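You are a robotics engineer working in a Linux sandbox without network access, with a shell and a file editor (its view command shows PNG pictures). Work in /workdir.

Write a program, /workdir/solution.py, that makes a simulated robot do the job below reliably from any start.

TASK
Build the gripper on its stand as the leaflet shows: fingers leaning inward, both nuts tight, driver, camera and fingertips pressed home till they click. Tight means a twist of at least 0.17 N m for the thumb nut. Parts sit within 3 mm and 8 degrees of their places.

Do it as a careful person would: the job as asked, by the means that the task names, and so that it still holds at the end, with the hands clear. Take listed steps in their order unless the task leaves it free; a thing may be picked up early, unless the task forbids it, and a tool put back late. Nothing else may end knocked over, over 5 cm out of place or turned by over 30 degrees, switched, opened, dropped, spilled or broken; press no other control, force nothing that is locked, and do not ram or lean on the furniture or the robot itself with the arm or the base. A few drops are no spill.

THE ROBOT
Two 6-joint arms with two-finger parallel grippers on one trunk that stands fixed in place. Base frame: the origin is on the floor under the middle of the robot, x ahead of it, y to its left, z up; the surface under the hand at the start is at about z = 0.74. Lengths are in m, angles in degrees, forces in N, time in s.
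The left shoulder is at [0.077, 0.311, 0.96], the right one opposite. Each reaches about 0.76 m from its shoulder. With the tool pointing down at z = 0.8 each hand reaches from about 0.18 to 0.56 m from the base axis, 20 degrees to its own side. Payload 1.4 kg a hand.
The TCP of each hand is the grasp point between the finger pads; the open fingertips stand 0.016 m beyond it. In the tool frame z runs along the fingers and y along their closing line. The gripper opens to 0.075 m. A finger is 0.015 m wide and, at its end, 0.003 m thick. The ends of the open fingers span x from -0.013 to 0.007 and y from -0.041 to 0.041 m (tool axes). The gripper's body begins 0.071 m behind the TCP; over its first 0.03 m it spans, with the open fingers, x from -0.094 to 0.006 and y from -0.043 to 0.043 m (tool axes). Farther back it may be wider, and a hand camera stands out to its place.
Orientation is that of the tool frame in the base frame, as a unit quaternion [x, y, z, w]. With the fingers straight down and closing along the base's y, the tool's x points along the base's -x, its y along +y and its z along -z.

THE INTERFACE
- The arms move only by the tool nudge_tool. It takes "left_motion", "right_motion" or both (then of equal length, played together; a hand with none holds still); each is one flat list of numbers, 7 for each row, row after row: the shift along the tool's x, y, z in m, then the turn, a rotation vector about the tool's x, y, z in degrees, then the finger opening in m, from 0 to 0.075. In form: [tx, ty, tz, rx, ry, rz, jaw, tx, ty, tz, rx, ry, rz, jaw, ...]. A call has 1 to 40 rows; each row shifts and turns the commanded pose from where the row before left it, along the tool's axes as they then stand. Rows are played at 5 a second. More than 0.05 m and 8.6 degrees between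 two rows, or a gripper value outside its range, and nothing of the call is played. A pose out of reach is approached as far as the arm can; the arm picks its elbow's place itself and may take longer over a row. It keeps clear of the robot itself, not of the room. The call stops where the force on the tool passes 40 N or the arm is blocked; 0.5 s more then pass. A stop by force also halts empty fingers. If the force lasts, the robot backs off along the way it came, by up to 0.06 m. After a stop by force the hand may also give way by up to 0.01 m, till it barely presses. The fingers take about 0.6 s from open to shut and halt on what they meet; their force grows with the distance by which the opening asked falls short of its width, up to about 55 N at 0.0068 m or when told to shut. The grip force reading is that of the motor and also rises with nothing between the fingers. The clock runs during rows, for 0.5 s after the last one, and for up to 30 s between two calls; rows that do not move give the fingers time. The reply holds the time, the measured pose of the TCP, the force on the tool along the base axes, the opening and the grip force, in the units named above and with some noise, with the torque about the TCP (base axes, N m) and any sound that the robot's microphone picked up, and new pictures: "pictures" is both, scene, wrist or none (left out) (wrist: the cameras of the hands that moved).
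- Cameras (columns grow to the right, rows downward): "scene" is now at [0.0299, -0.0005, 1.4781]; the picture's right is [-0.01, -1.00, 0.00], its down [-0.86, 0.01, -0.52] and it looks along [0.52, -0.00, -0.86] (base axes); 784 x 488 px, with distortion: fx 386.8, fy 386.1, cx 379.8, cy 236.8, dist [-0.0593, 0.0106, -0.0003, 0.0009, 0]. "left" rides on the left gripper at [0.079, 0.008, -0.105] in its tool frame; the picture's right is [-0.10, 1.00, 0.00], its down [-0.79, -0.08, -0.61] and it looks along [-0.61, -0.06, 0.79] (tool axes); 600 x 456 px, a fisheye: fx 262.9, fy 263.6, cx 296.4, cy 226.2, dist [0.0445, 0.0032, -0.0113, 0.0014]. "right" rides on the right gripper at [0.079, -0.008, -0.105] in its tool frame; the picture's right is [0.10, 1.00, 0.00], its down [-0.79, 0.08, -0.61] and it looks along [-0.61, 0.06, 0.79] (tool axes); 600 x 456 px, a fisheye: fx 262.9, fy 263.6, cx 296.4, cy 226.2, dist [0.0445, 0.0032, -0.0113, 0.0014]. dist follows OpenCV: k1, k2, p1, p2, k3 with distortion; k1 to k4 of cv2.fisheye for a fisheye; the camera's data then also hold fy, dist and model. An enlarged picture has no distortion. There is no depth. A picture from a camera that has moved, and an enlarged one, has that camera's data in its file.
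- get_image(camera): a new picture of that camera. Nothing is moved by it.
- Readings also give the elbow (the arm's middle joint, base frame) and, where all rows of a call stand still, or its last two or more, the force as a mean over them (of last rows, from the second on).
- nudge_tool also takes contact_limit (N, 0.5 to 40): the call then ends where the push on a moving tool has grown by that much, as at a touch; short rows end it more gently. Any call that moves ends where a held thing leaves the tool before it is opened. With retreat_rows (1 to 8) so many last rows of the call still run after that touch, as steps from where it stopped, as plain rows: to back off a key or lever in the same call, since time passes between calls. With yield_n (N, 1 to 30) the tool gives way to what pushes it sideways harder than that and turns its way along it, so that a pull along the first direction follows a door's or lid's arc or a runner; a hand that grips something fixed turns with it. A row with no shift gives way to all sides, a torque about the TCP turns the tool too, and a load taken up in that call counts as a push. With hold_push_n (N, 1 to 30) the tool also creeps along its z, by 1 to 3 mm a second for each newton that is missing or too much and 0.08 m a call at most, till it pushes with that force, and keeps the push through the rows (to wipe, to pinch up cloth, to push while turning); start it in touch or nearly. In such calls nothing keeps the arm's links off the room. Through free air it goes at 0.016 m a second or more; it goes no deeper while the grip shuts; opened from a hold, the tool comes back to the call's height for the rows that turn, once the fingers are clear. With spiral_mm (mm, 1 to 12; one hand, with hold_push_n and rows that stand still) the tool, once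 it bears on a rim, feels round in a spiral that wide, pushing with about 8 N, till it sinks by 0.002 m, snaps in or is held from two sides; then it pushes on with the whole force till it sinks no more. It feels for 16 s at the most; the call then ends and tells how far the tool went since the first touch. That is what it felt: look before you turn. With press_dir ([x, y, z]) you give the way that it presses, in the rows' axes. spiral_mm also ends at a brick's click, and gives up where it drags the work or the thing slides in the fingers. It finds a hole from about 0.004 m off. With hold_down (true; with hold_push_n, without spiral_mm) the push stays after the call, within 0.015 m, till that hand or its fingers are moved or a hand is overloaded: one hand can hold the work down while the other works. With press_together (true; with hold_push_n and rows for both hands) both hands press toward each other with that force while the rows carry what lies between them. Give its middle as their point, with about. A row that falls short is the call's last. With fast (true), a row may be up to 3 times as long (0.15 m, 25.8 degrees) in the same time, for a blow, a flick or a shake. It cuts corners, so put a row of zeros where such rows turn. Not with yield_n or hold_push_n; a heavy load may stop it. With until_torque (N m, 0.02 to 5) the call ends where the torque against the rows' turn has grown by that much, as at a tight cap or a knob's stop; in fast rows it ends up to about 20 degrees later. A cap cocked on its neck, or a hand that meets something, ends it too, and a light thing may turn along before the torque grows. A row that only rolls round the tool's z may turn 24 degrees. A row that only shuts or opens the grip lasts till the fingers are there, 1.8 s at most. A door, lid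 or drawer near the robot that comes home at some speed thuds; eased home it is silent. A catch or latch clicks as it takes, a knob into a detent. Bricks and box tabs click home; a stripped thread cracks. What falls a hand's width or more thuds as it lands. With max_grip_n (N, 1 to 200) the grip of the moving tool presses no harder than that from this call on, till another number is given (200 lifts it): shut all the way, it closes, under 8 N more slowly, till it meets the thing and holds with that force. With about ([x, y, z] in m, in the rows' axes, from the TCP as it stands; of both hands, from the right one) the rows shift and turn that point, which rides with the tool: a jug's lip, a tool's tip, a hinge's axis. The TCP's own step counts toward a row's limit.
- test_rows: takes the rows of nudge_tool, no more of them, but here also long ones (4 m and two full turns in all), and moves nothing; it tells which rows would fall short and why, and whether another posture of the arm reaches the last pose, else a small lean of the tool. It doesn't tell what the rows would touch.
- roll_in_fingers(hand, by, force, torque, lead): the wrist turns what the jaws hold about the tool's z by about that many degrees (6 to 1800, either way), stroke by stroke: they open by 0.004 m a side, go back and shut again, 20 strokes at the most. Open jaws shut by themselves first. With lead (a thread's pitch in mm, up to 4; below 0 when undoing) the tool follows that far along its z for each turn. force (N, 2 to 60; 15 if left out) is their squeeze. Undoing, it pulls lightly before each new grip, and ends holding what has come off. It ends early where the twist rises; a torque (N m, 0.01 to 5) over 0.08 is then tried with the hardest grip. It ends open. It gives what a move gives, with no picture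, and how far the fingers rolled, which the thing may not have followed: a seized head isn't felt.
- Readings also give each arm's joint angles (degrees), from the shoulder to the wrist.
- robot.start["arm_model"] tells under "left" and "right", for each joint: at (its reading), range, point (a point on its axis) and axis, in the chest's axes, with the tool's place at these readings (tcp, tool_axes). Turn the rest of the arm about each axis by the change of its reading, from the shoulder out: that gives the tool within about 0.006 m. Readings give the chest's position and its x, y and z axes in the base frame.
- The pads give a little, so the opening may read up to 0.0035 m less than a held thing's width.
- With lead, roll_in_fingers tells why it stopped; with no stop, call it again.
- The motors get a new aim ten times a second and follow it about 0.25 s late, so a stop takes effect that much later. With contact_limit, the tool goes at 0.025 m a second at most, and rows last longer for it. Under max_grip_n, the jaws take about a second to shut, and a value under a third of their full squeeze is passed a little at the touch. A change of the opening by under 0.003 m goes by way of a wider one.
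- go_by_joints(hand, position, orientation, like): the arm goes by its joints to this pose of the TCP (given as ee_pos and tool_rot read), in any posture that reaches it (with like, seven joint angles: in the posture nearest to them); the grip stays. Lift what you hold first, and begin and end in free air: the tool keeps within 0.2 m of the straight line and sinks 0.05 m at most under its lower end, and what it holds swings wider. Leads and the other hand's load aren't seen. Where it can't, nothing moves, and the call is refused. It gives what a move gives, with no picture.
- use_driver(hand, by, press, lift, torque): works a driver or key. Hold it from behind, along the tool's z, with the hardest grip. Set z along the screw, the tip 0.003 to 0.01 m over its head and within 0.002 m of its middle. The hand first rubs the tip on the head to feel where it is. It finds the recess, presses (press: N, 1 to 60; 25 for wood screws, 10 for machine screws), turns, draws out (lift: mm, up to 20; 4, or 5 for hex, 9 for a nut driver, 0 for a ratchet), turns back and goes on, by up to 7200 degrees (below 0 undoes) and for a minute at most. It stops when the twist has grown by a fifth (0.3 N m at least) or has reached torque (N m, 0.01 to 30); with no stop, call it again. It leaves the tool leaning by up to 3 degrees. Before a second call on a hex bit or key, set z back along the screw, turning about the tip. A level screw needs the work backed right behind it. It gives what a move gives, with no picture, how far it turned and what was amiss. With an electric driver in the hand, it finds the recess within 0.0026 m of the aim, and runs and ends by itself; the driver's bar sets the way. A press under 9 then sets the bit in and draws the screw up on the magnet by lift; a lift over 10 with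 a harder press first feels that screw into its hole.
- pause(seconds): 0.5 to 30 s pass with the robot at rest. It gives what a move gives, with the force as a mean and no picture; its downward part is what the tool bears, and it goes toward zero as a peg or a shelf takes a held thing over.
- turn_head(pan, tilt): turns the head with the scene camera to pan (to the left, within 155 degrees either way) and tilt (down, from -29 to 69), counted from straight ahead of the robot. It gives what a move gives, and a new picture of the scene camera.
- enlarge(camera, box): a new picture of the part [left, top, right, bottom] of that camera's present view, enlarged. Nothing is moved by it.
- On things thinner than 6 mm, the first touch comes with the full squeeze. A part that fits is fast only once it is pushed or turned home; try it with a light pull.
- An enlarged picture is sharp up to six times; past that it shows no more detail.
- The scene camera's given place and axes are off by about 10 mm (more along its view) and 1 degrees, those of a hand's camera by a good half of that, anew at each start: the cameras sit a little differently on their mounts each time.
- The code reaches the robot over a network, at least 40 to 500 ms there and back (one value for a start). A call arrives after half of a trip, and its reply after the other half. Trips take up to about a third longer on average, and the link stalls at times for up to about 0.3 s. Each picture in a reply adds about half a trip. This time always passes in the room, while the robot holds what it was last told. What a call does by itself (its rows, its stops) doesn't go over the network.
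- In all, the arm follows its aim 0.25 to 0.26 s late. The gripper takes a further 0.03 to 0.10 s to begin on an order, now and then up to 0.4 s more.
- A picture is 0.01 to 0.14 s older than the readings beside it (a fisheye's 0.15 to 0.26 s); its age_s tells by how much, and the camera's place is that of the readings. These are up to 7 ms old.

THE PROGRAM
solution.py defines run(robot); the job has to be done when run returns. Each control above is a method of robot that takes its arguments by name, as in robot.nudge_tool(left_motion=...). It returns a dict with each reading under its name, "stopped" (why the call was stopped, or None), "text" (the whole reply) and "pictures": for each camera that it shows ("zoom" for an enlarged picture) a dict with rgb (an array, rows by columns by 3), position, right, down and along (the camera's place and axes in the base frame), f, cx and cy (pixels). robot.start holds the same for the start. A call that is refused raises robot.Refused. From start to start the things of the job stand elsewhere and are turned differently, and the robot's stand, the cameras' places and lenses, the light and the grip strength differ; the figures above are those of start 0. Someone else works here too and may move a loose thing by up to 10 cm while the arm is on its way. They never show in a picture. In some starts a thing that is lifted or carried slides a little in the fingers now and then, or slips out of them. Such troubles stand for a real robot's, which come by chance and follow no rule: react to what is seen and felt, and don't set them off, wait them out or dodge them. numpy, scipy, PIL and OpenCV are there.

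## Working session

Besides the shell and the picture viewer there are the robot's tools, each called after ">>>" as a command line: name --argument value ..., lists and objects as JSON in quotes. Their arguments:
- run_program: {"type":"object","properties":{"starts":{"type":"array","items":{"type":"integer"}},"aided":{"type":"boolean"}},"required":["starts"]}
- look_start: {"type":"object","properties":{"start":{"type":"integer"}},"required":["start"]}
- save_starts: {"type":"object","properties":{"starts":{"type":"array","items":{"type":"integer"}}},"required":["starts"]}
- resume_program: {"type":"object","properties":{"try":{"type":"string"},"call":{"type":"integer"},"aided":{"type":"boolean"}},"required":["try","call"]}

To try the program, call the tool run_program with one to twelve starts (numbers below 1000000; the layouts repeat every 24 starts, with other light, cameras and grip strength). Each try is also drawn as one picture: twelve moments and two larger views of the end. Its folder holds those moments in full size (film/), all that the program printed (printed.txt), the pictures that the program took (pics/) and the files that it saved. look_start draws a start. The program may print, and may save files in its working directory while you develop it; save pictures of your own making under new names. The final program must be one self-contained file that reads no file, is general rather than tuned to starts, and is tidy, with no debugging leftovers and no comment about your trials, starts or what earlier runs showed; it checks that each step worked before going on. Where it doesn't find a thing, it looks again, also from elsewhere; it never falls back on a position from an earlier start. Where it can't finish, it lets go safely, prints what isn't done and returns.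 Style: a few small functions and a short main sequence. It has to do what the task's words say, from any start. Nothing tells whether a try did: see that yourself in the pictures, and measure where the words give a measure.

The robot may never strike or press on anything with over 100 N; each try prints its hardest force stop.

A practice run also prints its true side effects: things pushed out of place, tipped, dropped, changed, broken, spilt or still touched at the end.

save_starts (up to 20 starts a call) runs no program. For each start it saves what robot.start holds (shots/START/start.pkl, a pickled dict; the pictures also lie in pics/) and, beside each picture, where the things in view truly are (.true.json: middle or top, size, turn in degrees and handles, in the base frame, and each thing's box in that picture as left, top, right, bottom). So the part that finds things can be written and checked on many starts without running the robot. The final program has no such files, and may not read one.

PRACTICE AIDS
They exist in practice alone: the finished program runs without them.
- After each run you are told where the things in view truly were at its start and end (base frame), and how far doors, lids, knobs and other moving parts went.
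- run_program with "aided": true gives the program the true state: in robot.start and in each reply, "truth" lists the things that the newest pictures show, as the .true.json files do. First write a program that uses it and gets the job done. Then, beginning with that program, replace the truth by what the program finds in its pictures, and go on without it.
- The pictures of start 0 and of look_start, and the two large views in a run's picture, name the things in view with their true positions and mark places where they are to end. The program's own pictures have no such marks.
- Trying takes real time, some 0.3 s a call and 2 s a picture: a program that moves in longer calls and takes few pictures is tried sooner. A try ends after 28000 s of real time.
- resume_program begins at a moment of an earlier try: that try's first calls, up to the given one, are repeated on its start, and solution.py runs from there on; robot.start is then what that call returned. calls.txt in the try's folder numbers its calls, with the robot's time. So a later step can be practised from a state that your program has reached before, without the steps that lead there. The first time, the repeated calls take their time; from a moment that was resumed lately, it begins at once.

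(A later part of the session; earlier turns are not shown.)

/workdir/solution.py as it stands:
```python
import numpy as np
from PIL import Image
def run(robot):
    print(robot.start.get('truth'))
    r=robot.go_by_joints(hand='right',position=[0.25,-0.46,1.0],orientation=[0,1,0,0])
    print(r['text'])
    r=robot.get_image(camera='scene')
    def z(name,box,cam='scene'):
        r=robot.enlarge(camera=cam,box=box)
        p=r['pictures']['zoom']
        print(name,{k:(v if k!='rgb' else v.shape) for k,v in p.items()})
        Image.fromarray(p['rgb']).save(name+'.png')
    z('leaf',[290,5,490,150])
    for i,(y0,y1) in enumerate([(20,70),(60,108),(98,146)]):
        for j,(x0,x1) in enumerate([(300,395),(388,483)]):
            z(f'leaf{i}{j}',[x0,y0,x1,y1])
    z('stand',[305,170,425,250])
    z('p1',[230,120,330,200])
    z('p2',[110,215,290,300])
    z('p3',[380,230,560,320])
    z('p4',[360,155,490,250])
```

View /workdir/tmp/m.png

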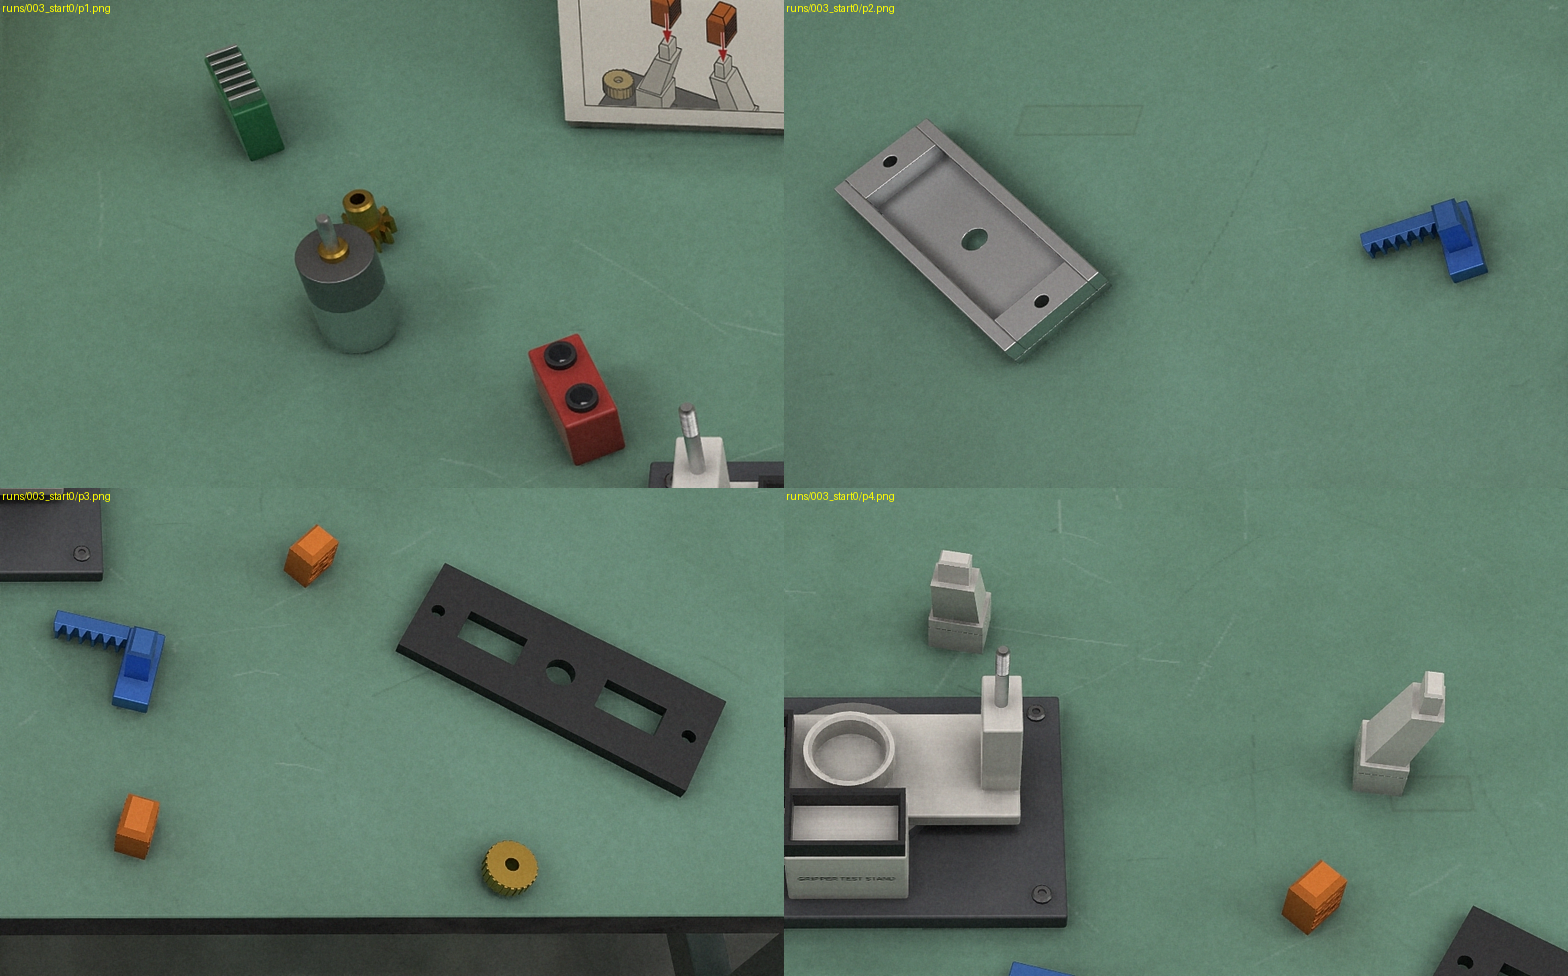

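View /workdir/tmp/m2.png

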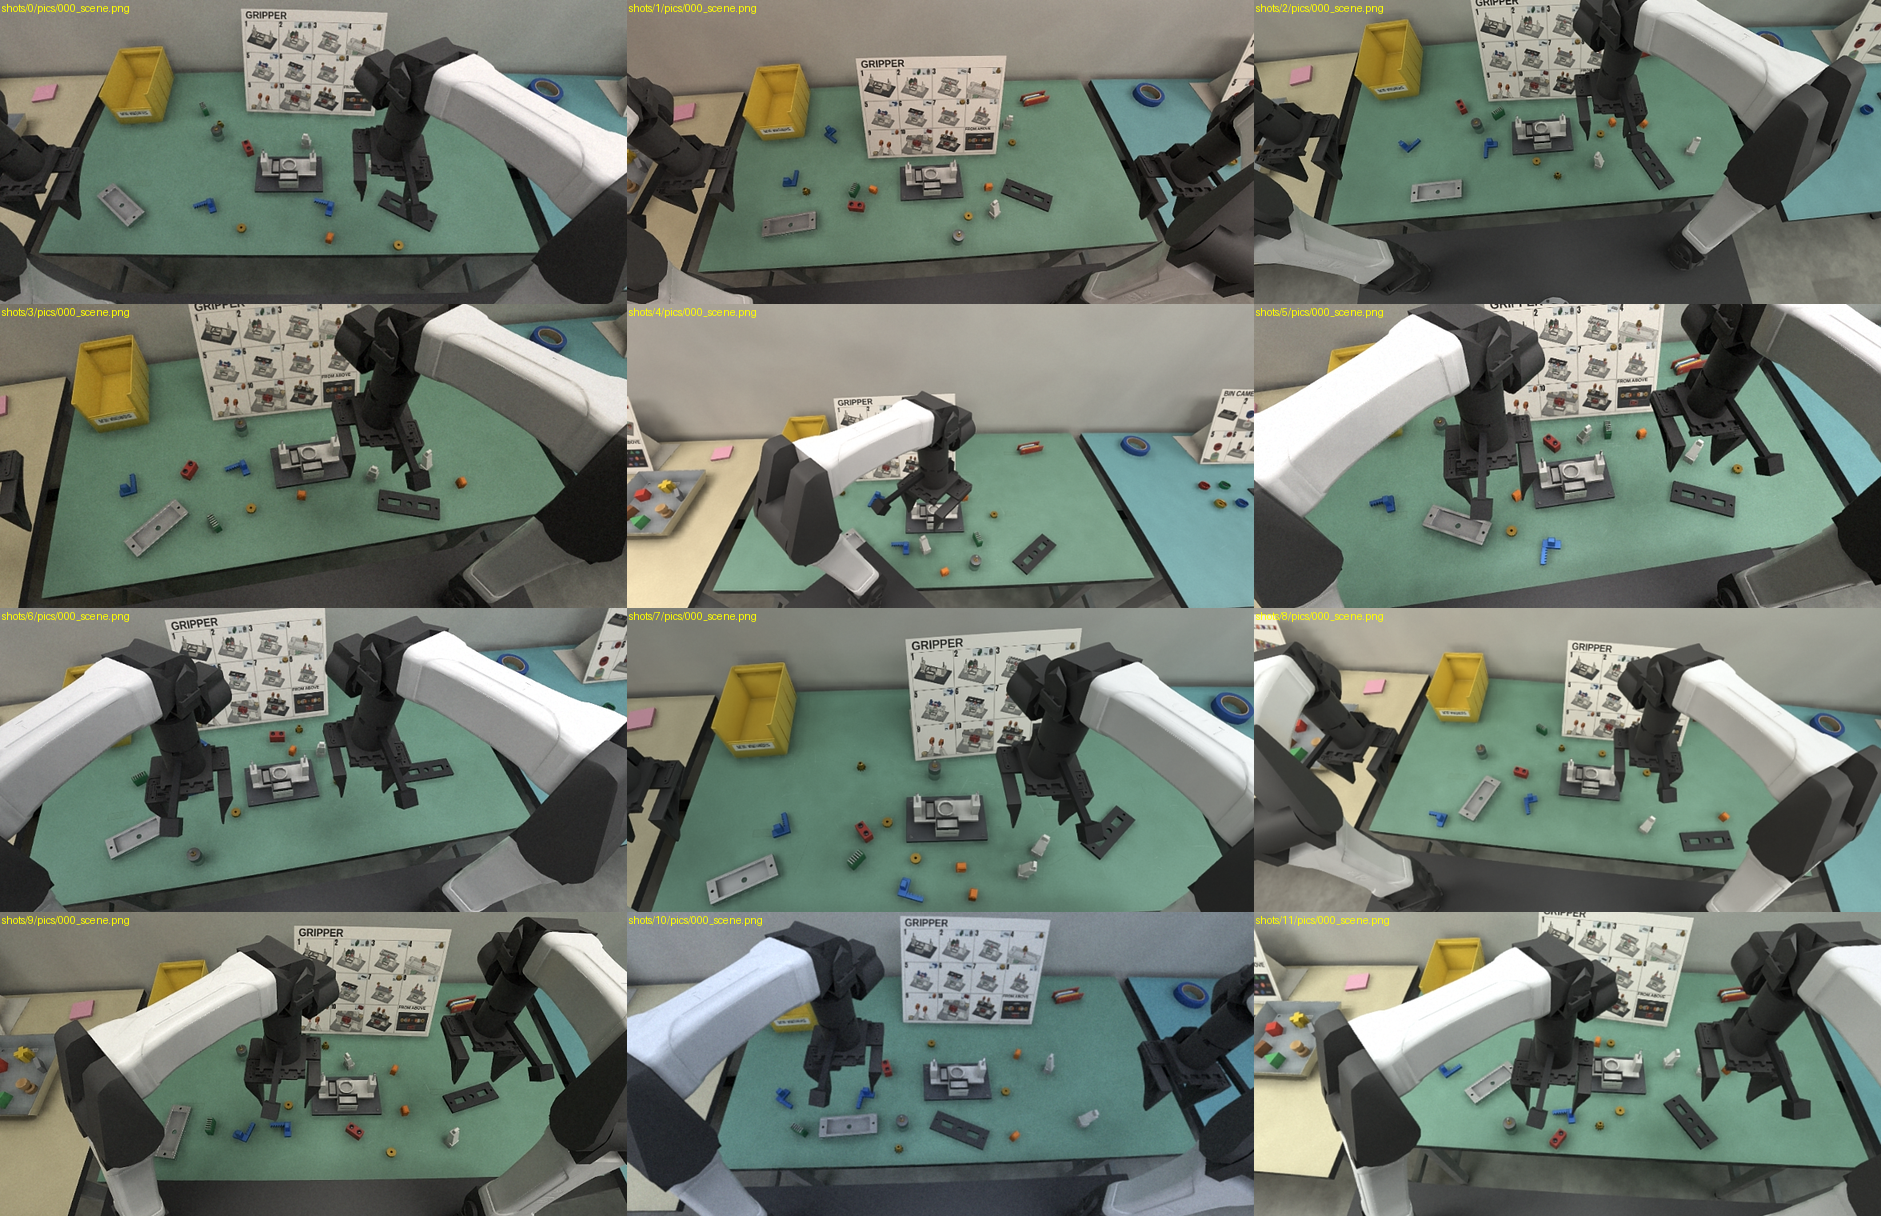

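View /workdir/tmp/m3.png

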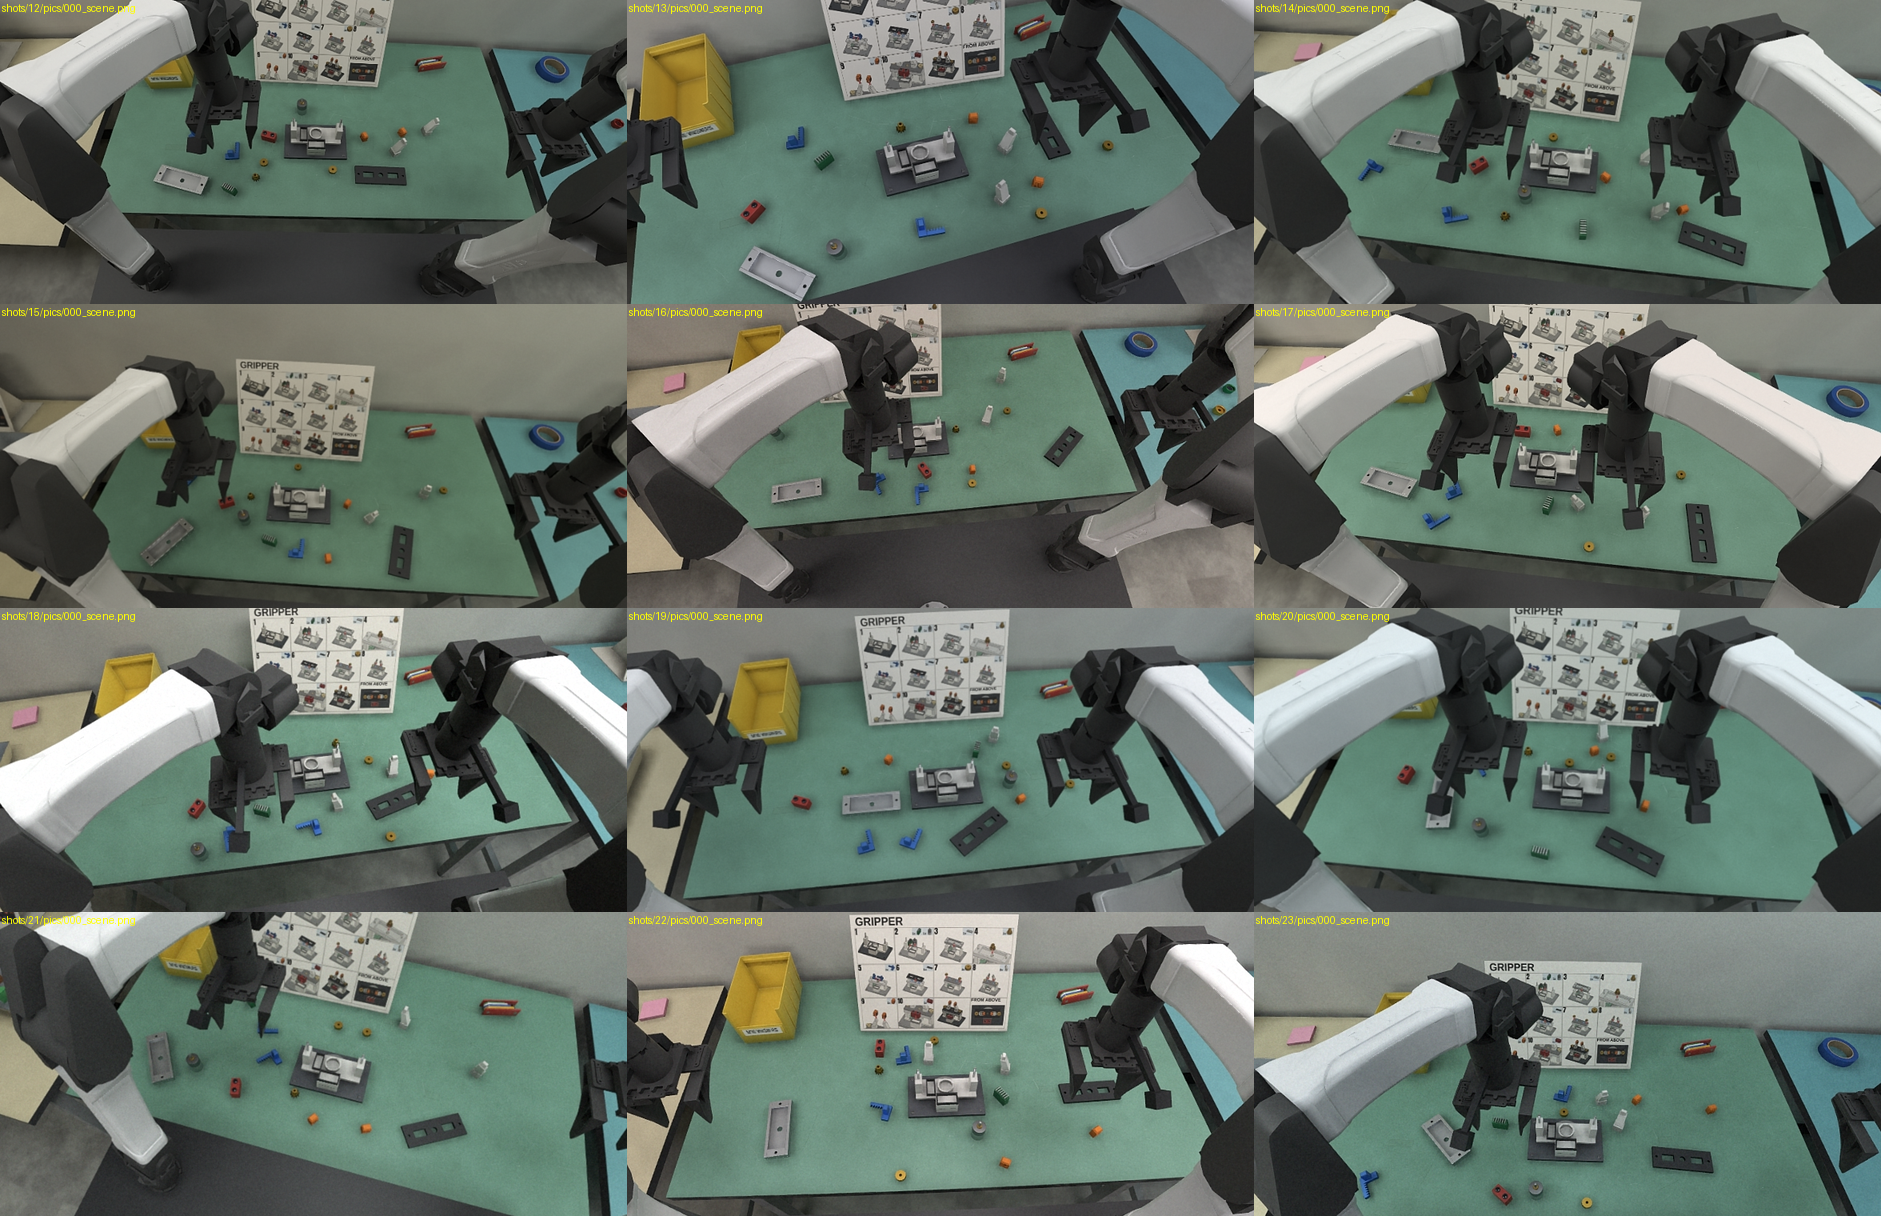

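```bash
cd /workdir && cat > stats.py <<'EOF'
import json,pickle,numpy as np
np.set_printoptions(precision=3,suppress=True,linewidth=200)
from scipy.spatial.transform import Rotation as R
for s in range(24):
    d=pickle.load(open(f'shots/{s}/start.pkl','rb'))
    th={}
    for c in ('scene','left','right'):
        for t in json.load(open(f'shots/{s}/pics/000_{c}.true.json'))['things']:
            th[(t['name'],tuple(t['centre']))]=t
    p=d['pictures']
    cp=np.array(d['chest position'])
    sh=[np.array(d['arm_model'][h]['point'][0])+cp for h in('left','right')]
    far=sorted([(round(min(np.hypot(*(np.array(k[1])-x)[:2]) for x in sh),2),k[0].split()[-1]) for k in th])
    Rl=R.from_quat(d['left_tool_rot']).as_matrix()
    cl=Rl.T@(p['left']['position']-d['left_ee_pos'])
    print(s,len(th),'z',set(t['foot_top_z'][0] for t in th.values()),'sh',sh[0],'cam',p['scene']['position'],p['scene']['f'],d['head pan, tilt'],'hf',p['left']['f'],cl,Rl.T@p['left']['along'],p['left']['rgb'].shape[:2],far[:1],far[-3:])
EOF
python3 stats.py
```

```text
0 14 z {0.74} sh [0.06  0.3   0.919] cam [ 0.03  -0.001  1.478] 386.8 [-0.4, 58.8] hf 262.9 [ 0.079  0.007 -0.105] [-0.61  -0.061  0.79 ] (456, 600) [(np.float64(0.26), 'nut')] [(np.float64(0.64), 'finger'), (np.float64(0.65), 'pinion'), (np.float64(0.72), 'driver')]
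1 14 z {0.74} sh [0.06  0.3   0.919] cam [ 0.029 -0.005  1.477] 351.9 [-4.0, 59.4] hf 262.9 [ 0.08   0.009 -0.105] [-0.61 -0.06  0.79] (456, 600) [(np.float64(0.29), 'motor')] [(np.float64(0.55), 'nut'), (np.float64(0.62), 'slider'), (np.float64(0.63), 'finger')]
2 14 z {0.74} sh [0.06  0.3   0.919] cam [ 0.015 -0.005  1.466] 330.3 [-5.0, 68.8] hf 262.9 [ 0.081  0.008 -0.105] [-0.608 -0.06   0.791] (456, 600) [(np.float64(0.25), 'channel')] [(np.float64(0.47), 'motor'), (np.float64(0.53), 'driver'), (np.float64(0.55), 'camera')]
3 14 z {0.74} sh [0.06  0.3   0.919] cam [ 0.022 -0.013  1.472] 412.6 [-10.9, 63.4] hf 262.9 [ 0.08   0.009 -0.105] [-0.61  -0.058  0.791] (456, 600) [(np.float64(0.25), 'cover')] [(np.float64(0.47), 'slider'), (np.float64(0.53), 'pinion'), (np.float64(0.6), 'motor')]
4 13 z {0.74} sh [0.06  0.3   0.919] cam [0.017 0.059 1.49 ] 338.0 [43.0, 50.3] hf 262.9 [ 0.078  0.007 -0.104] [-0.608 -0.061  0.791] (456, 600) [(np.float64(0.21), 'slider')] [(np.float64(0.49), 'nut'), (np.float64(0.5), 'finger'), (np.float64(0.51), 'cover')]
5 14 z {0.74} sh [0.06  0.3   0.919] cam [ 0.024 -0.01   1.474] 416.2 [-8.3, 62.2] hf 262.9 [ 0.078  0.007 -0.105] [-0.61  -0.062  0.79 ] (456, 600) [(np.float64(0.29), 'cover')] [(np.float64(0.5), 'finger'), (np.float64(0.53), 'camera'), (np.float64(0.58), 'motor')]
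6 14 z {0.74} sh [0.06  0.3   0.919] cam [ 0.025 -0.013  1.475] 386.0 [-10.7, 61.5] hf 262.9 [ 0.08   0.007 -0.105] [-0.608 -0.061  0.791] (456, 600) [(np.float64(0.26), 'motor')] [(np.float64(0.59), 'slider'), (np.float64(0.61), 'pinion'), (np.float64(0.62), 'camera')]
7 14 z {0.74} sh [0.06  0.3   0.919] cam [ 0.03  -0.002  1.478] 441.9 [-1.6, 58.6] hf 262.9 [ 0.079  0.007 -0.105] [-0.611 -0.062  0.789] (456, 600) [(np.float64(0.24), 'finger')] [(np.float64(0.41), 'nut'), (np.float64(0.54), 'pinion'), (np.float64(0.56), 'motor')]
8 14 z {0.74} sh [0.06  0.3   0.919] cam [0.026 0.007 1.474] 336.4 [5.8, 61.6] hf 262.9 [ 0.08   0.009 -0.105] [-0.609 -0.058  0.791] (456, 600) [(np.float64(0.25), 'slider')] [(np.float64(0.57), 'nut'), (np.float64(0.59), 'pinion'), (np.float64(0.63), 'driver')]
9 14 z {0.74} sh [0.06  0.3   0.919] cam [ 0.026 -0.     1.475] 375.6 [0.0, 61.4] hf 262.9 [ 0.078  0.007 -0.105] [-0.609 -0.062  0.791] (456, 600) [(np.float64(0.22), 'nut')] [(np.float64(0.5), 'finger'), (np.float64(0.51), 'motor'), (np.float64(0.59), 'pinion')]
10 14 z {0.74} sh [0.06  0.3   0.919] cam [ 0.027 -0.002  1.475] 369.0 [-1.9, 61.0] hf 262.9 [ 0.079  0.01  -0.105] [-0.61  -0.062  0.79 ] (456, 600) [(np.float64(0.25), 'fingertip')] [(np.float64(0.5), 'camera'), (np.float64(0.5), 'fingertip'), (np.float64(0.61), 'nut')]
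11 14 z {0.74} sh [0.06  0.3   0.919] cam [0.027 0.004 1.476] 390.0 [3.1, 60.6] hf 262.9 [ 0.079  0.009 -0.105] [-0.61 -0.06  0.79] (456, 600) [(np.float64(0.32), 'motor')] [(np.float64(0.58), 'driver'), (np.float64(0.61), 'nut'), (np.float64(0.62), 'fingertip')]
12 14 z {0.74} sh [0.06  0.3   0.919] cam [0.018 0.001 1.468] 342.9 [1.0, 67.1] hf 262.9 [ 0.08   0.007 -0.105] [-0.607 -0.06   0.792] (456, 600) [(np.float64(0.27), 'driver')] [(np.float64(0.47), 'camera'), (np.float64(0.48), 'finger'), (np.float64(0.61), 'motor')]
13 14 z {0.74} sh [0.06  0.3   0.919] cam [ 0.02  -0.018  1.471] 439.2 [-15.2, 64.1] hf 262.9 [ 0.081  0.007 -0.105] [-0.608 -0.063  0.792] (456, 600) [(np.float64(0.17), 'nut')] [(np.float64(0.47), 'driver'), (np.float64(0.52), 'pinion'), (np.float64(0.53), 'slider')]
14 14 z {0.74} sh [0.06  0.3   0.919] cam [0.025 0.008 1.474] 417.3 [6.5, 61.6] hf 262.9 [ 0.081  0.007 -0.105] [-0.609 -0.062  0.791] (456, 600) [(np.float64(0.26), 'cover')] [(np.float64(0.48), 'finger'), (np.float64(0.54), 'nut'), (np.float64(0.55), 'nut')]
15 14 z {0.74} sh [0.06  0.3   0.919] cam [0.032 0.005 1.48 ] 353.7 [3.5, 57.0] hf 262.9 [ 0.078  0.008 -0.105] [-0.61  -0.058  0.791] (456, 600) [(np.float64(0.29), 'channel')] [(np.float64(0.5), 'slider'), (np.float64(0.51), 'nut'), (np.float64(0.61), 'nut')]
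16 14 z {0.74} sh [0.06  0.3   0.919] cam [ 0.015 -0.005  1.466] 329.1 [-5.2, 68.8] hf 262.9 [ 0.079  0.006 -0.105] [-0.611 -0.061  0.79 ] (456, 600) [(np.float64(0.28), 'channel')] [(np.float64(0.57), 'fingertip'), (np.float64(0.58), 'driver'), (np.float64(0.63), 'finger')]
17 14 z {0.74} sh [0.06  0.3   0.919] cam [0.025 0.009 1.474] 397.5 [6.8, 61.8] hf 262.9 [ 0.079  0.006 -0.105] [-0.61 -0.06  0.79] (456, 600) [(np.float64(0.25), 'slider')] [(np.float64(0.54), 'camera'), (np.float64(0.59), 'fingertip'), (np.float64(0.61), 'pinion')]
18 14 z {0.74} sh [0.06  0.3   0.919] cam [ 0.028 -0.011  1.477] 403.7 [-8.6, 59.5] hf 262.9 [ 0.081  0.009 -0.105] [-0.609 -0.06   0.791] (456, 600) [(np.float64(0.25), 'nut')] [(np.float64(0.49), 'nut'), (np.float64(0.52), 'channel'), (np.float64(0.57), 'pinion')]
19 14 z {0.74} sh [0.06  0.3   0.919] cam [ 0.028 -0.007  1.476] 405.2 [-5.8, 60.1] hf 262.9 [ 0.078  0.007 -0.105] [-0.608 -0.06   0.791] (456, 600) [(np.float64(0.31), 'cover')] [(np.float64(0.53), 'driver'), (np.float64(0.57), 'finger'), (np.float64(0.57), 'fingertip')]
20 14 z {0.74} sh [0.06  0.3   0.919] cam [0.028 0.006 1.477] 412.0 [4.6, 59.8] hf 262.9 [ 0.078  0.008 -0.105] [-0.609 -0.061  0.791] (456, 600) [(np.float64(0.3), 'motor')] [(np.float64(0.59), 'fingertip'), (np.float64(0.59), 'slider'), (np.float64(0.64), 'finger')]
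21 14 z {0.74} sh [0.06  0.3   0.919] cam [0.017 0.018 1.469] 405.3 [16.1, 65.8] hf 262.9 [ 0.079  0.006 -0.105] [-0.609 -0.061  0.791] (456, 600) [(np.float64(0.26), 'camera')] [(np.float64(0.57), 'nut'), (np.float64(0.59), 'nut'), (np.float64(0.6), 'finger')]
22 14 z {0.74} sh [0.06  0.3   0.919] cam [ 0.027 -0.003  1.476] 431.8 [-2.1, 60.5] hf 262.9 [ 0.078  0.008 -0.105] [-0.609 -0.06   0.791] (456, 600) [(np.float64(0.26), 'fingertip')] [(np.float64(0.6), 'slider'), (np.float64(0.61), 'finger'), (np.float64(0.65), 'nut')]
23 14 z {0.74} sh [0.06  0.3   0.919] cam [0.035 0.003 1.484] 397.2 [2.0, 54.6] hf 262.9 [ 0.078  0.009 -0.105] [-0.609 -0.059  0.791] (456, 600) [(np.float64(0.26), 'camera')] [(np.float64(0.53), 'finger'), (np.float64(0.53), 'nut'), (np.float64(0.59), 'slider')]
```

```bash
cd /workdir && cat > plotlay.py <<'EOF'
import json,pickle,numpy as np,cv2
col={'gear motor':(128,128,128),'guide channel':(170,170,170),'pinion':(0,140,160),'slotted cover':(0,0,0),'toothed slider':(255,0,0),'gripper finger':(255,0,255),'motor driver':(0,150,0),'thumb nut':(0,220,220),'rubber fingertip':(0,120,255),'palm camera':(0,0,220)}
tiles=[]
allt={}
for s in range(24):
    th={}
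    for c in ('scene','left','right'):
        for t in json.load(open(f'shots/{s}/pics/000_{c}.true.json'))['things']:
            th[(t['name'],tuple(t['centre']))]=t
    allt[s]=list(th.values())
    im=np.full((300,450,3),255,np.uint8)
    P=lambda x,y:(int(225-y*300),int(280-x*300))
    for y in(.3,-.3):
        for r in (.01,.5,.6): cv2.circle(im,P(.06,y),int(r*300),(200,220,200),1)
    for t in th.values():
        a=np.radians(t['yaw']);u=np.array([np.cos(a),np.sin(a)]);v=np.array([-u[1],u[0]]);c=np.array(t['centre'][:2])
        pts=np.array([P(*(c+i*u*t['size'][0]/2+j*v*t['size'][1]/2)) for i,j in((1,1),(1,-1),(-1,-1),(-1,1))])
        cv2.fillPoly(im,[pts],col[t['name']])
        if t['name'] in('toothed slider','gripper finger','rubber fingertip'): cv2.line(im,P(*c),P(*(c+.05*u)),col[t['name']],1)
        if t['tilt']: print(s,t)
    cv2.putText(im,str(s),(5,20),0,.6,(0,0,0));cv2.rectangle(im,(0,0),(449,299),(0,0,0))
    tiles.append(im)
cv2.imwrite('tmp/m.png',np.vstack([np.hstack(tiles[i:i+4]) for i in range(0,24,4)]))
import collections
S=collections.defaultdict(set)
for s in allt:
    for t in allt[s]: S[t['name']].add(tuple(t['size']))
print(S)
pickle.dump(allt,open('truth24.pkl','wb'))
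EOF
python3 plotlay.py
```

```text
defaultdict(<class 'set'>, {'gear motor': {(0.032, 0.032, 0.064)}, 'guide channel': {(0.15, 0.056, 0.016)}, 'pinion': {(0.023, 0.024, 0.022)}, 'slotted cover': {(0.15, 0.056, 0.008)}, 'toothed slider': {(0.056, 0.041, 0.035)}, 'gripper finger': {(0.03, 0.026, 0.068)}, 'motor driver': {(0.016, 0.04, 0.033)}, 'thumb nut': {(0.024, 0.024, 0.014)}, 'rubber fingertip': {(0.015, 0.021, 0.026)}, 'palm camera': {(0.044, 0.022, 0.029)}})
```

View /workdir/tmp/m.png

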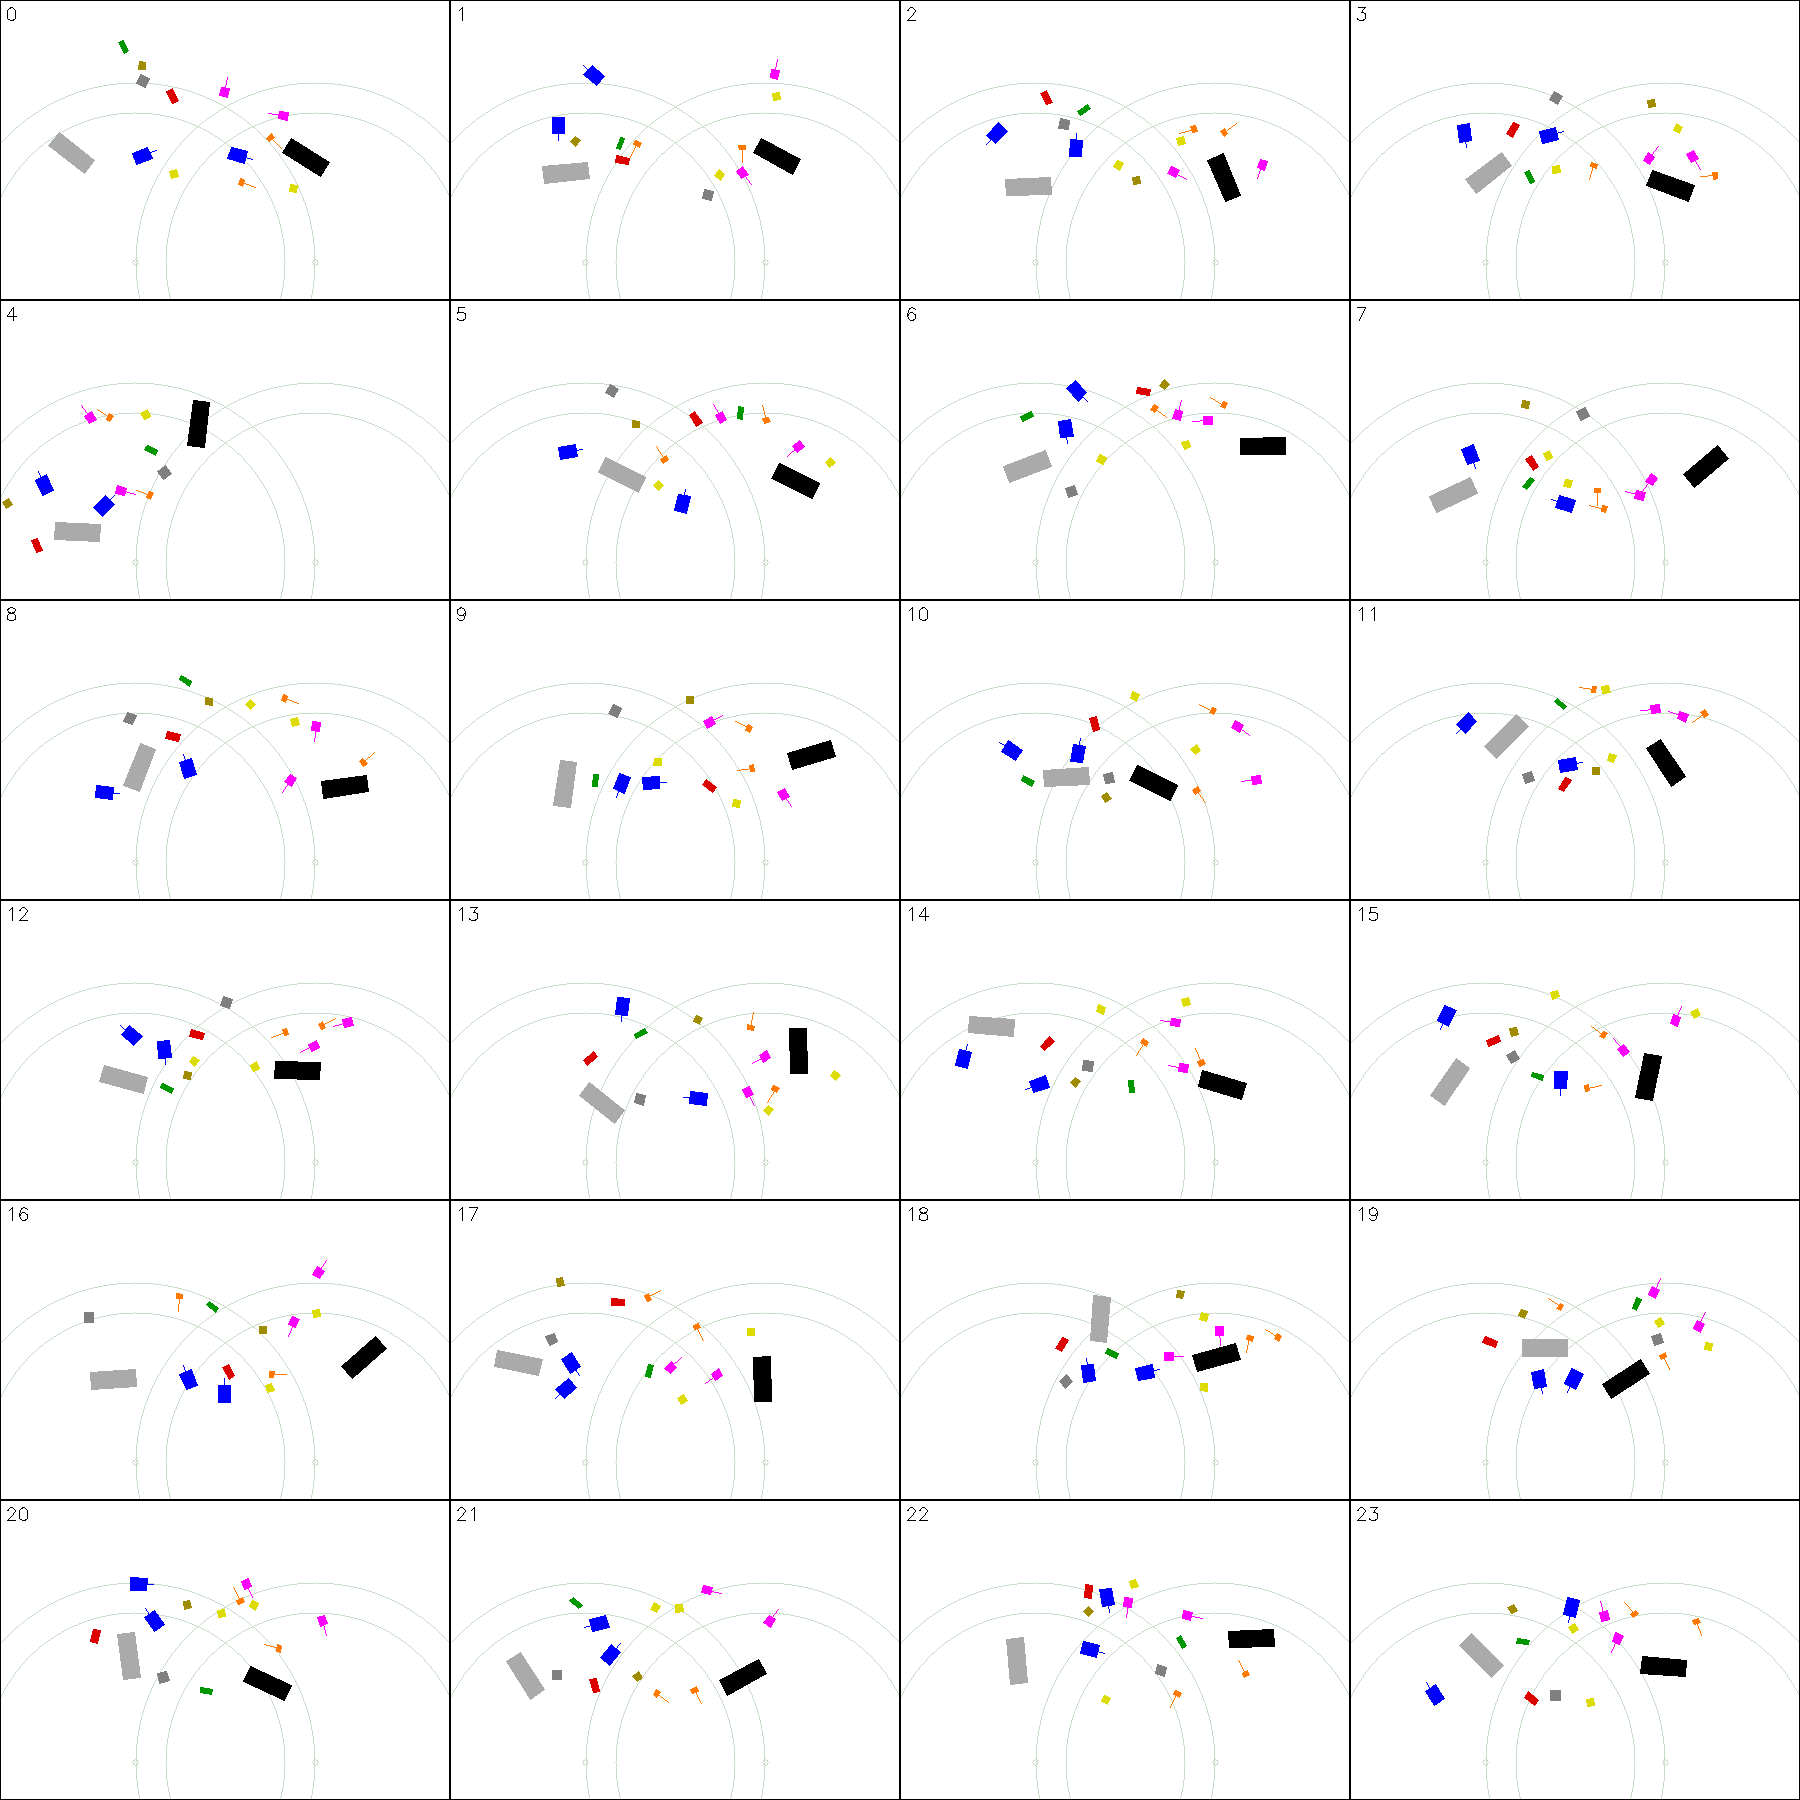

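```bash
cd /workdir && cat > kin0.py <<'EOF'
import pickle,numpy as np
from scipy.spatial.transform import Rotation as R
np.set_printoptions(precision=4,suppress=True,linewidth=200)
for s in (0,4,7):
  d=pickle.load(open(f'shots/{s}/start.pkl','rb'))
  for h in('left','right'):
    m=d['arm_model'][h]
    P=np.array(m['point']);A=np.array(m['axis']);tcp=np.array(m['tcp']);T=np.array(m['tool_axes'])
    goal=[0,0,0,90,0,90,0]
    for i in range(7):
        if i==2: continue
        r=R.from_rotvec(A[i]/np.linalg.norm(A[i])*np.radians(goal[i]-m['at'][i]))
        for j in range(i+1,7):
            P[j]=P[i]+r.apply(P[j]-P[i]);A[j]=r.apply(A[j])
        tcp=P[i]+r.apply(tcp-P[i]);T=r.apply(T)
    if s==0: print(s,h);print(np.hstack([P,A]));print(T)
    print(tcp, d[h+'_ee_pos'], np.array(m['tcp'])+d['chest position'], d[h+'_joint angles'])
EOF
python3 kin0.py
```

```text
0 left
[[ 0.06    0.3    -0.0409  0.      0.     -1.    ]
 [ 0.08    0.3    -0.      0.      1.      0.    ]
 [ 0.08    0.3    -0.      0.      0.      0.    ]
 [ 0.08    0.3     0.264   0.      1.     -0.    ]
 [ 0.325   0.3     0.324   0.      1.     -0.    ]
 [ 0.3989  0.3     0.3634  0.     -0.      1.    ]
 [ 0.4343  0.3     0.324  -1.     -0.     -0.0001]]
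[[-0.     -0.0001 -1.0001]
 [-0.      1.     -0.0001]
 [ 1.      0.      0.0001]]
[0.5653 0.2999 0.28  ] [0.2651, 0.4588, 1.0021] [0.2653 0.4588 1.0023] [-32.4, 5.1, 0.0, 94.2, 80.5, 90.3, -31.8]
0 right
[[ 0.06   -0.3    -0.0409  0.      0.      1.    ]
 [ 0.08   -0.3    -0.      0.      1.      0.    ]
 [ 0.08   -0.3    -0.      0.      0.      0.    ]
 [ 0.0801 -0.3     0.264   0.      1.      0.    ]
 [ 0.325  -0.3     0.324   0.      1.      0.    ]
 [ 0.3991 -0.3     0.3635 -0.0001  0.0001 -1.    ]
 [ 0.4344 -0.3     0.324   1.      0.0001 -0.0001]]
[[-0.0001 -0.     -1.    ]
 [ 0.      1.      0.    ]
 [ 1.      0.0001 -0.0001]]
[ 0.5654 -0.3     0.28  ] [0.3035, -0.1399, 1.0031] [ 0.3036 -0.1401  1.0033] [29.0, 12.4, 0.0, 85.5, 81.7, 89.7, 28.5]
[0.5653 0.3    0.2801] [0.253, 0.3044, 1.0026] [0.2533 0.3045 1.0027] [-1.1, -7.7, 0.0, 106.6, 80.8, 89.9, -1.5]
[ 0.5653 -0.3     0.2799] [0.3967, -0.3017, 0.8852] [ 0.3969 -0.3016  0.8852] [0.0, 27.0, 0.0, 92.9, 60.4, 90.4, -0.5]
[0.5653 0.3    0.2801] [0.2735, 0.4404, 1.0008] [0.2738 0.4403 1.0008] [-28.4, 4.9, 0.0, 94.8, 80.4, 90.4, -27.8]
[ 0.5653 -0.2999  0.2801] [0.2832, -0.1767, 1.0034] [ 0.2832 -0.1769  1.0033] [24.6, 4.7, 0.0, 94.4, 80.6, 89.6, 24.0]
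```

```bash
cd /workdir && mkdir -p src exp && cat > src/a_geo.py <<'EOF'
"""Builds the rack-and-pinion gripper on its stand, in the order of the leaflet."""
import cv2
import numpy as np
from scipy.spatial.transform import Rotation

# ---------------------------------------------------------------- poses

TABLE_Z = 0.74
HANDS = ("left", "right")
EX, EY, EZ = np.eye(3)


def rot(vector):
    """Rotation matrix of a rotation vector in radians."""
    return cv2.Rodrigues(np.asarray(vector, float))[0]


def rotvec(matrix):
    return Rotation.from_matrix(matrix[:3, :3]).as_rotvec()


def pose(position=(0, 0, 0), matrix=np.eye(3)):
    out = np.eye(4)
    out[:3, :3], out[:3, 3] = matrix, position
    return out


def flat(x, y, z, yaw=0.0):
    """An upright pose, its yaw in degrees."""
    return pose((x, y, z), rot(EZ * np.radians(yaw)))


def inv(frame):
    return pose(-frame[:3, :3].T @ frame[:3, 3], frame[:3, :3].T)


def apply(frame, points):
    return np.asarray(points, float) @ frame[:3, :3].T + frame[:3, 3]


def shifted(frame, by):
    return pose(frame[:3, 3] + by, frame[:3, :3])


def yaw_of(frame):
    return np.degrees(np.arctan2(frame[1, 0] - frame[0, 1], frame[0, 0] + frame[1, 1]))


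def tilt_of(frame):
    return np.degrees(np.arccos(np.clip(frame[2, 2], -1, 1)))


def wrap(angle, period=360.0):
    return (angle + period / 2) % period - period / 2


def norm(vector):
    return float(np.linalg.norm(vector))


def unit(vector):
    return vector / np.maximum(np.linalg.norm(vector, axis=-1, keepdims=True), 1e-12)


def apart(a, b):
    """Distance (m) and angle (degrees) between two poses."""
    return norm(a[:3, 3] - b[:3, 3]), np.degrees(norm(rotvec(inv(a) @ b)))


def between(a, b, share):
    return pose(a[:3, 3] + share * (b[:3, 3] - a[:3, 3]), a[:3, :3] @ rot(share * rotvec(inv(a) @ b)))


# ---------------------------------------------------------------- arm kinematics

ARM_BASE = {"left": np.array([0.06, 0.3, 0.96]), "right": np.array([0.06, -0.3, 0.96])}
SHOULDER, UPPER_ARM, FOREARM, WRIST = 0.02, 0.264, (0.245, 0.06), 0.074
TOOL_IN_WRIST = pose((0.1663, 0, -0.044), np.array([[0, 0, 1], [0, 1, 0], [-1, 0, 0.0]]))
JOINT_LOW = np.radians([-148, -88, -76, -88, -88, -118])
JOINT_HIGH = np.radians([148, 118, 85, 88, 88, 118])


def joints_of(reply, hand):
    """The six joint angles in radians, signed alike for both arms."""
    a = np.radians(reply[hand + "_joint angles"])
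    side = 1 if hand == "right" else -1
    return np.array([side * a[0], a[1], a[3] - np.pi / 2, a[4], side * (np.pi / 2 - a[5]), side * a[6]])


def links(hand, q):
    """The frames of the six links and of the tool."""
    steps = (((0, 0, 0), EZ), ((SHOULDER, 0, 0), EY), ((0, 0, UPPER_ARM), EY),
             ((FOREARM[0], 0, FOREARM[1]), EY), ((WRIST, 0, 0), EZ), ((0, 0, 0), EX))
    frames = [pose(ARM_BASE[hand])]
    for (offset, axis), angle in zip(steps, q):
        frames.append(frames[-1] @ pose(offset, rot(axis * angle)))
    return frames[1:] + [frames[-1] @ TOOL_IN_WRIST]


def solve_joints(hand, tools):
    """Joint angles for tool poses (..., 4, 4), and the least room left to any limit in degrees."""
    wrist = np.asarray(tools) @ inv(TOOL_IN_WRIST)
    at = wrist[..., :3, 3] - ARM_BASE[hand]
    q1 = np.arctan2(at[..., 1], at[..., 0])
    c, s = np.cos(q1)[..., None], np.sin(q1)[..., None]
    out, side = c * wrist[..., 0, :3] + s * wrist[..., 1, :3], c * wrist[..., 1, :3] - s * wrist[..., 0, :3]
    pitch = np.arctan2(-wrist[..., 2, 0], out[..., 0])
    q5 = np.arcsin(np.clip(side[..., 0], -1, 1))
    q6 = np.arctan2(-side[..., 2], side[..., 1])
    r = np.hypot(at[..., 0], at[..., 1]) - SHOULDER - WRIST * np.cos(pitch)
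    z = at[..., 2] + WRIST * np.sin(pitch)
    forearm = np.hypot(*FOREARM)
    cosine = (r * r + z * z - UPPER_ARM ** 2 - forearm ** 2) / (2 * UPPER_ARM * forearm)
    bend = np.arccos(np.clip(cosine, -1, 1))
    q2 = np.arctan2(r, z) - np.arctan2(forearm * np.sin(bend), UPPER_ARM + forearm * np.cos(bend))
    q3 = bend - np.arctan2(*FOREARM)
    q = np.stack([q1, q2, q3, pitch - q2 - q3, q5, q6], -1)
    room = np.degrees(np.minimum(q - JOINT_LOW, JOINT_HIGH - q).min(-1))
    return q, np.where(cosine > 1, np.minimum(room, 100 * (1 - cosine)), room)
EOF
cat > exp/base.py <<'EOF'
import pickle, time
np.set_printoptions(precision=2,suppress=True,linewidth=200)
def tool_of(r,h): return pose(r[h+'_ee_pos'],Rotation.from_quat(r[h+'_tool_rot']).as_matrix())
def toolpose(p,yaw,pitch):
    return pose(p,rot(EZ*np.radians(yaw))@rot(EY*np.radians(180-pitch)))
class A0:
    def __init__(s,robot,h):
        s.robot,s.h=robot,h; s.cmd=tool_of(robot.start,h); s.jaw=0.075; s.r=robot.start
    def rows(s,T,step=0.045,turn=8,n=None):
        d,a=apart(s.cmd,T); n=n or max(1,int(np.ceil(max(d/step,a/turn))))
        out=[];prev=s.cmd
        for i in range(1,n+1):
            P=between(s.cmd,T,i/n);D=inv(prev)@P;prev=P
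            out+= [*map(float,D[:3,3]),*map(float,np.degrees(rotvec(D))),s.jaw]
        s.cmd=T
        return out
    def go(s,T,step=0.045,turn=8,n=None,tag='',**kw):
        rows=s.rows(T,step,turn,n)
        return s.play(rows,tag,**kw)
    def play(s,rows,tag='',**kw):
        s.r=r=s.robot.nudge_tool(**{s.h+'_motion':rows},**kw)
        s.show(tag)
        return r
    def show(s,tag):
        r=s.r;M=tool_of(r,s.h);T=s.cmd
        print(tag,'t',r['time'],'pos',M[:3,3]*1000,'err',(M[:3,3]-T[:3,3])*1000,np.degrees(rotvec(M@inv(T))),'dq',np.degrees(joints_of(r,s.h)-solve_joints(s.h,T)[0]),'F',r[s.h+'_ft_force'],r['stopped'])
LOG=[]
def keep(name,r):
    LOG.append((name,r))
def dump(): pickle.dump(LOG,open('log.pkl','wb'))
EOF
cat > exp/e1.py <<'EOF'
def run(robot):
    t0=time.time()
    L=A0(robot,'left');Rr=A0(robot,'right')
    Rr.go(toolpose([0.25,-0.46,1.0],0,0))
    T=toolpose([0.52,0.05,0.90],-20,25)
    print(solve_joints('left',T))
    r=L.go(T,pictures='both');keep('a',r);print(r['text'])
    for i in range(2): keep('z',L.go(T,tag='zero',pictures='wrist'))
    L.r=robot.pause(seconds=2);L.show('pause')
    print('real',time.time()-t0)
    for ax in range(3):
        for sgn in (1,-1,-1,1):
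            for k in range(5):
                T=shifted(T,np.eye(3)[ax]*0.001*sgn)
                r=L.go(T,tag=f'ax{ax} {sgn}',**({'pictures':'wrist'} if k in(1,4) else {}))
                keep(f'ax{ax}',r)
    print('real',time.time()-t0)
    dump()
EOF
cat src/a_geo.py exp/base.py exp/e1.py > solution.py
```

```text
(no output)
```

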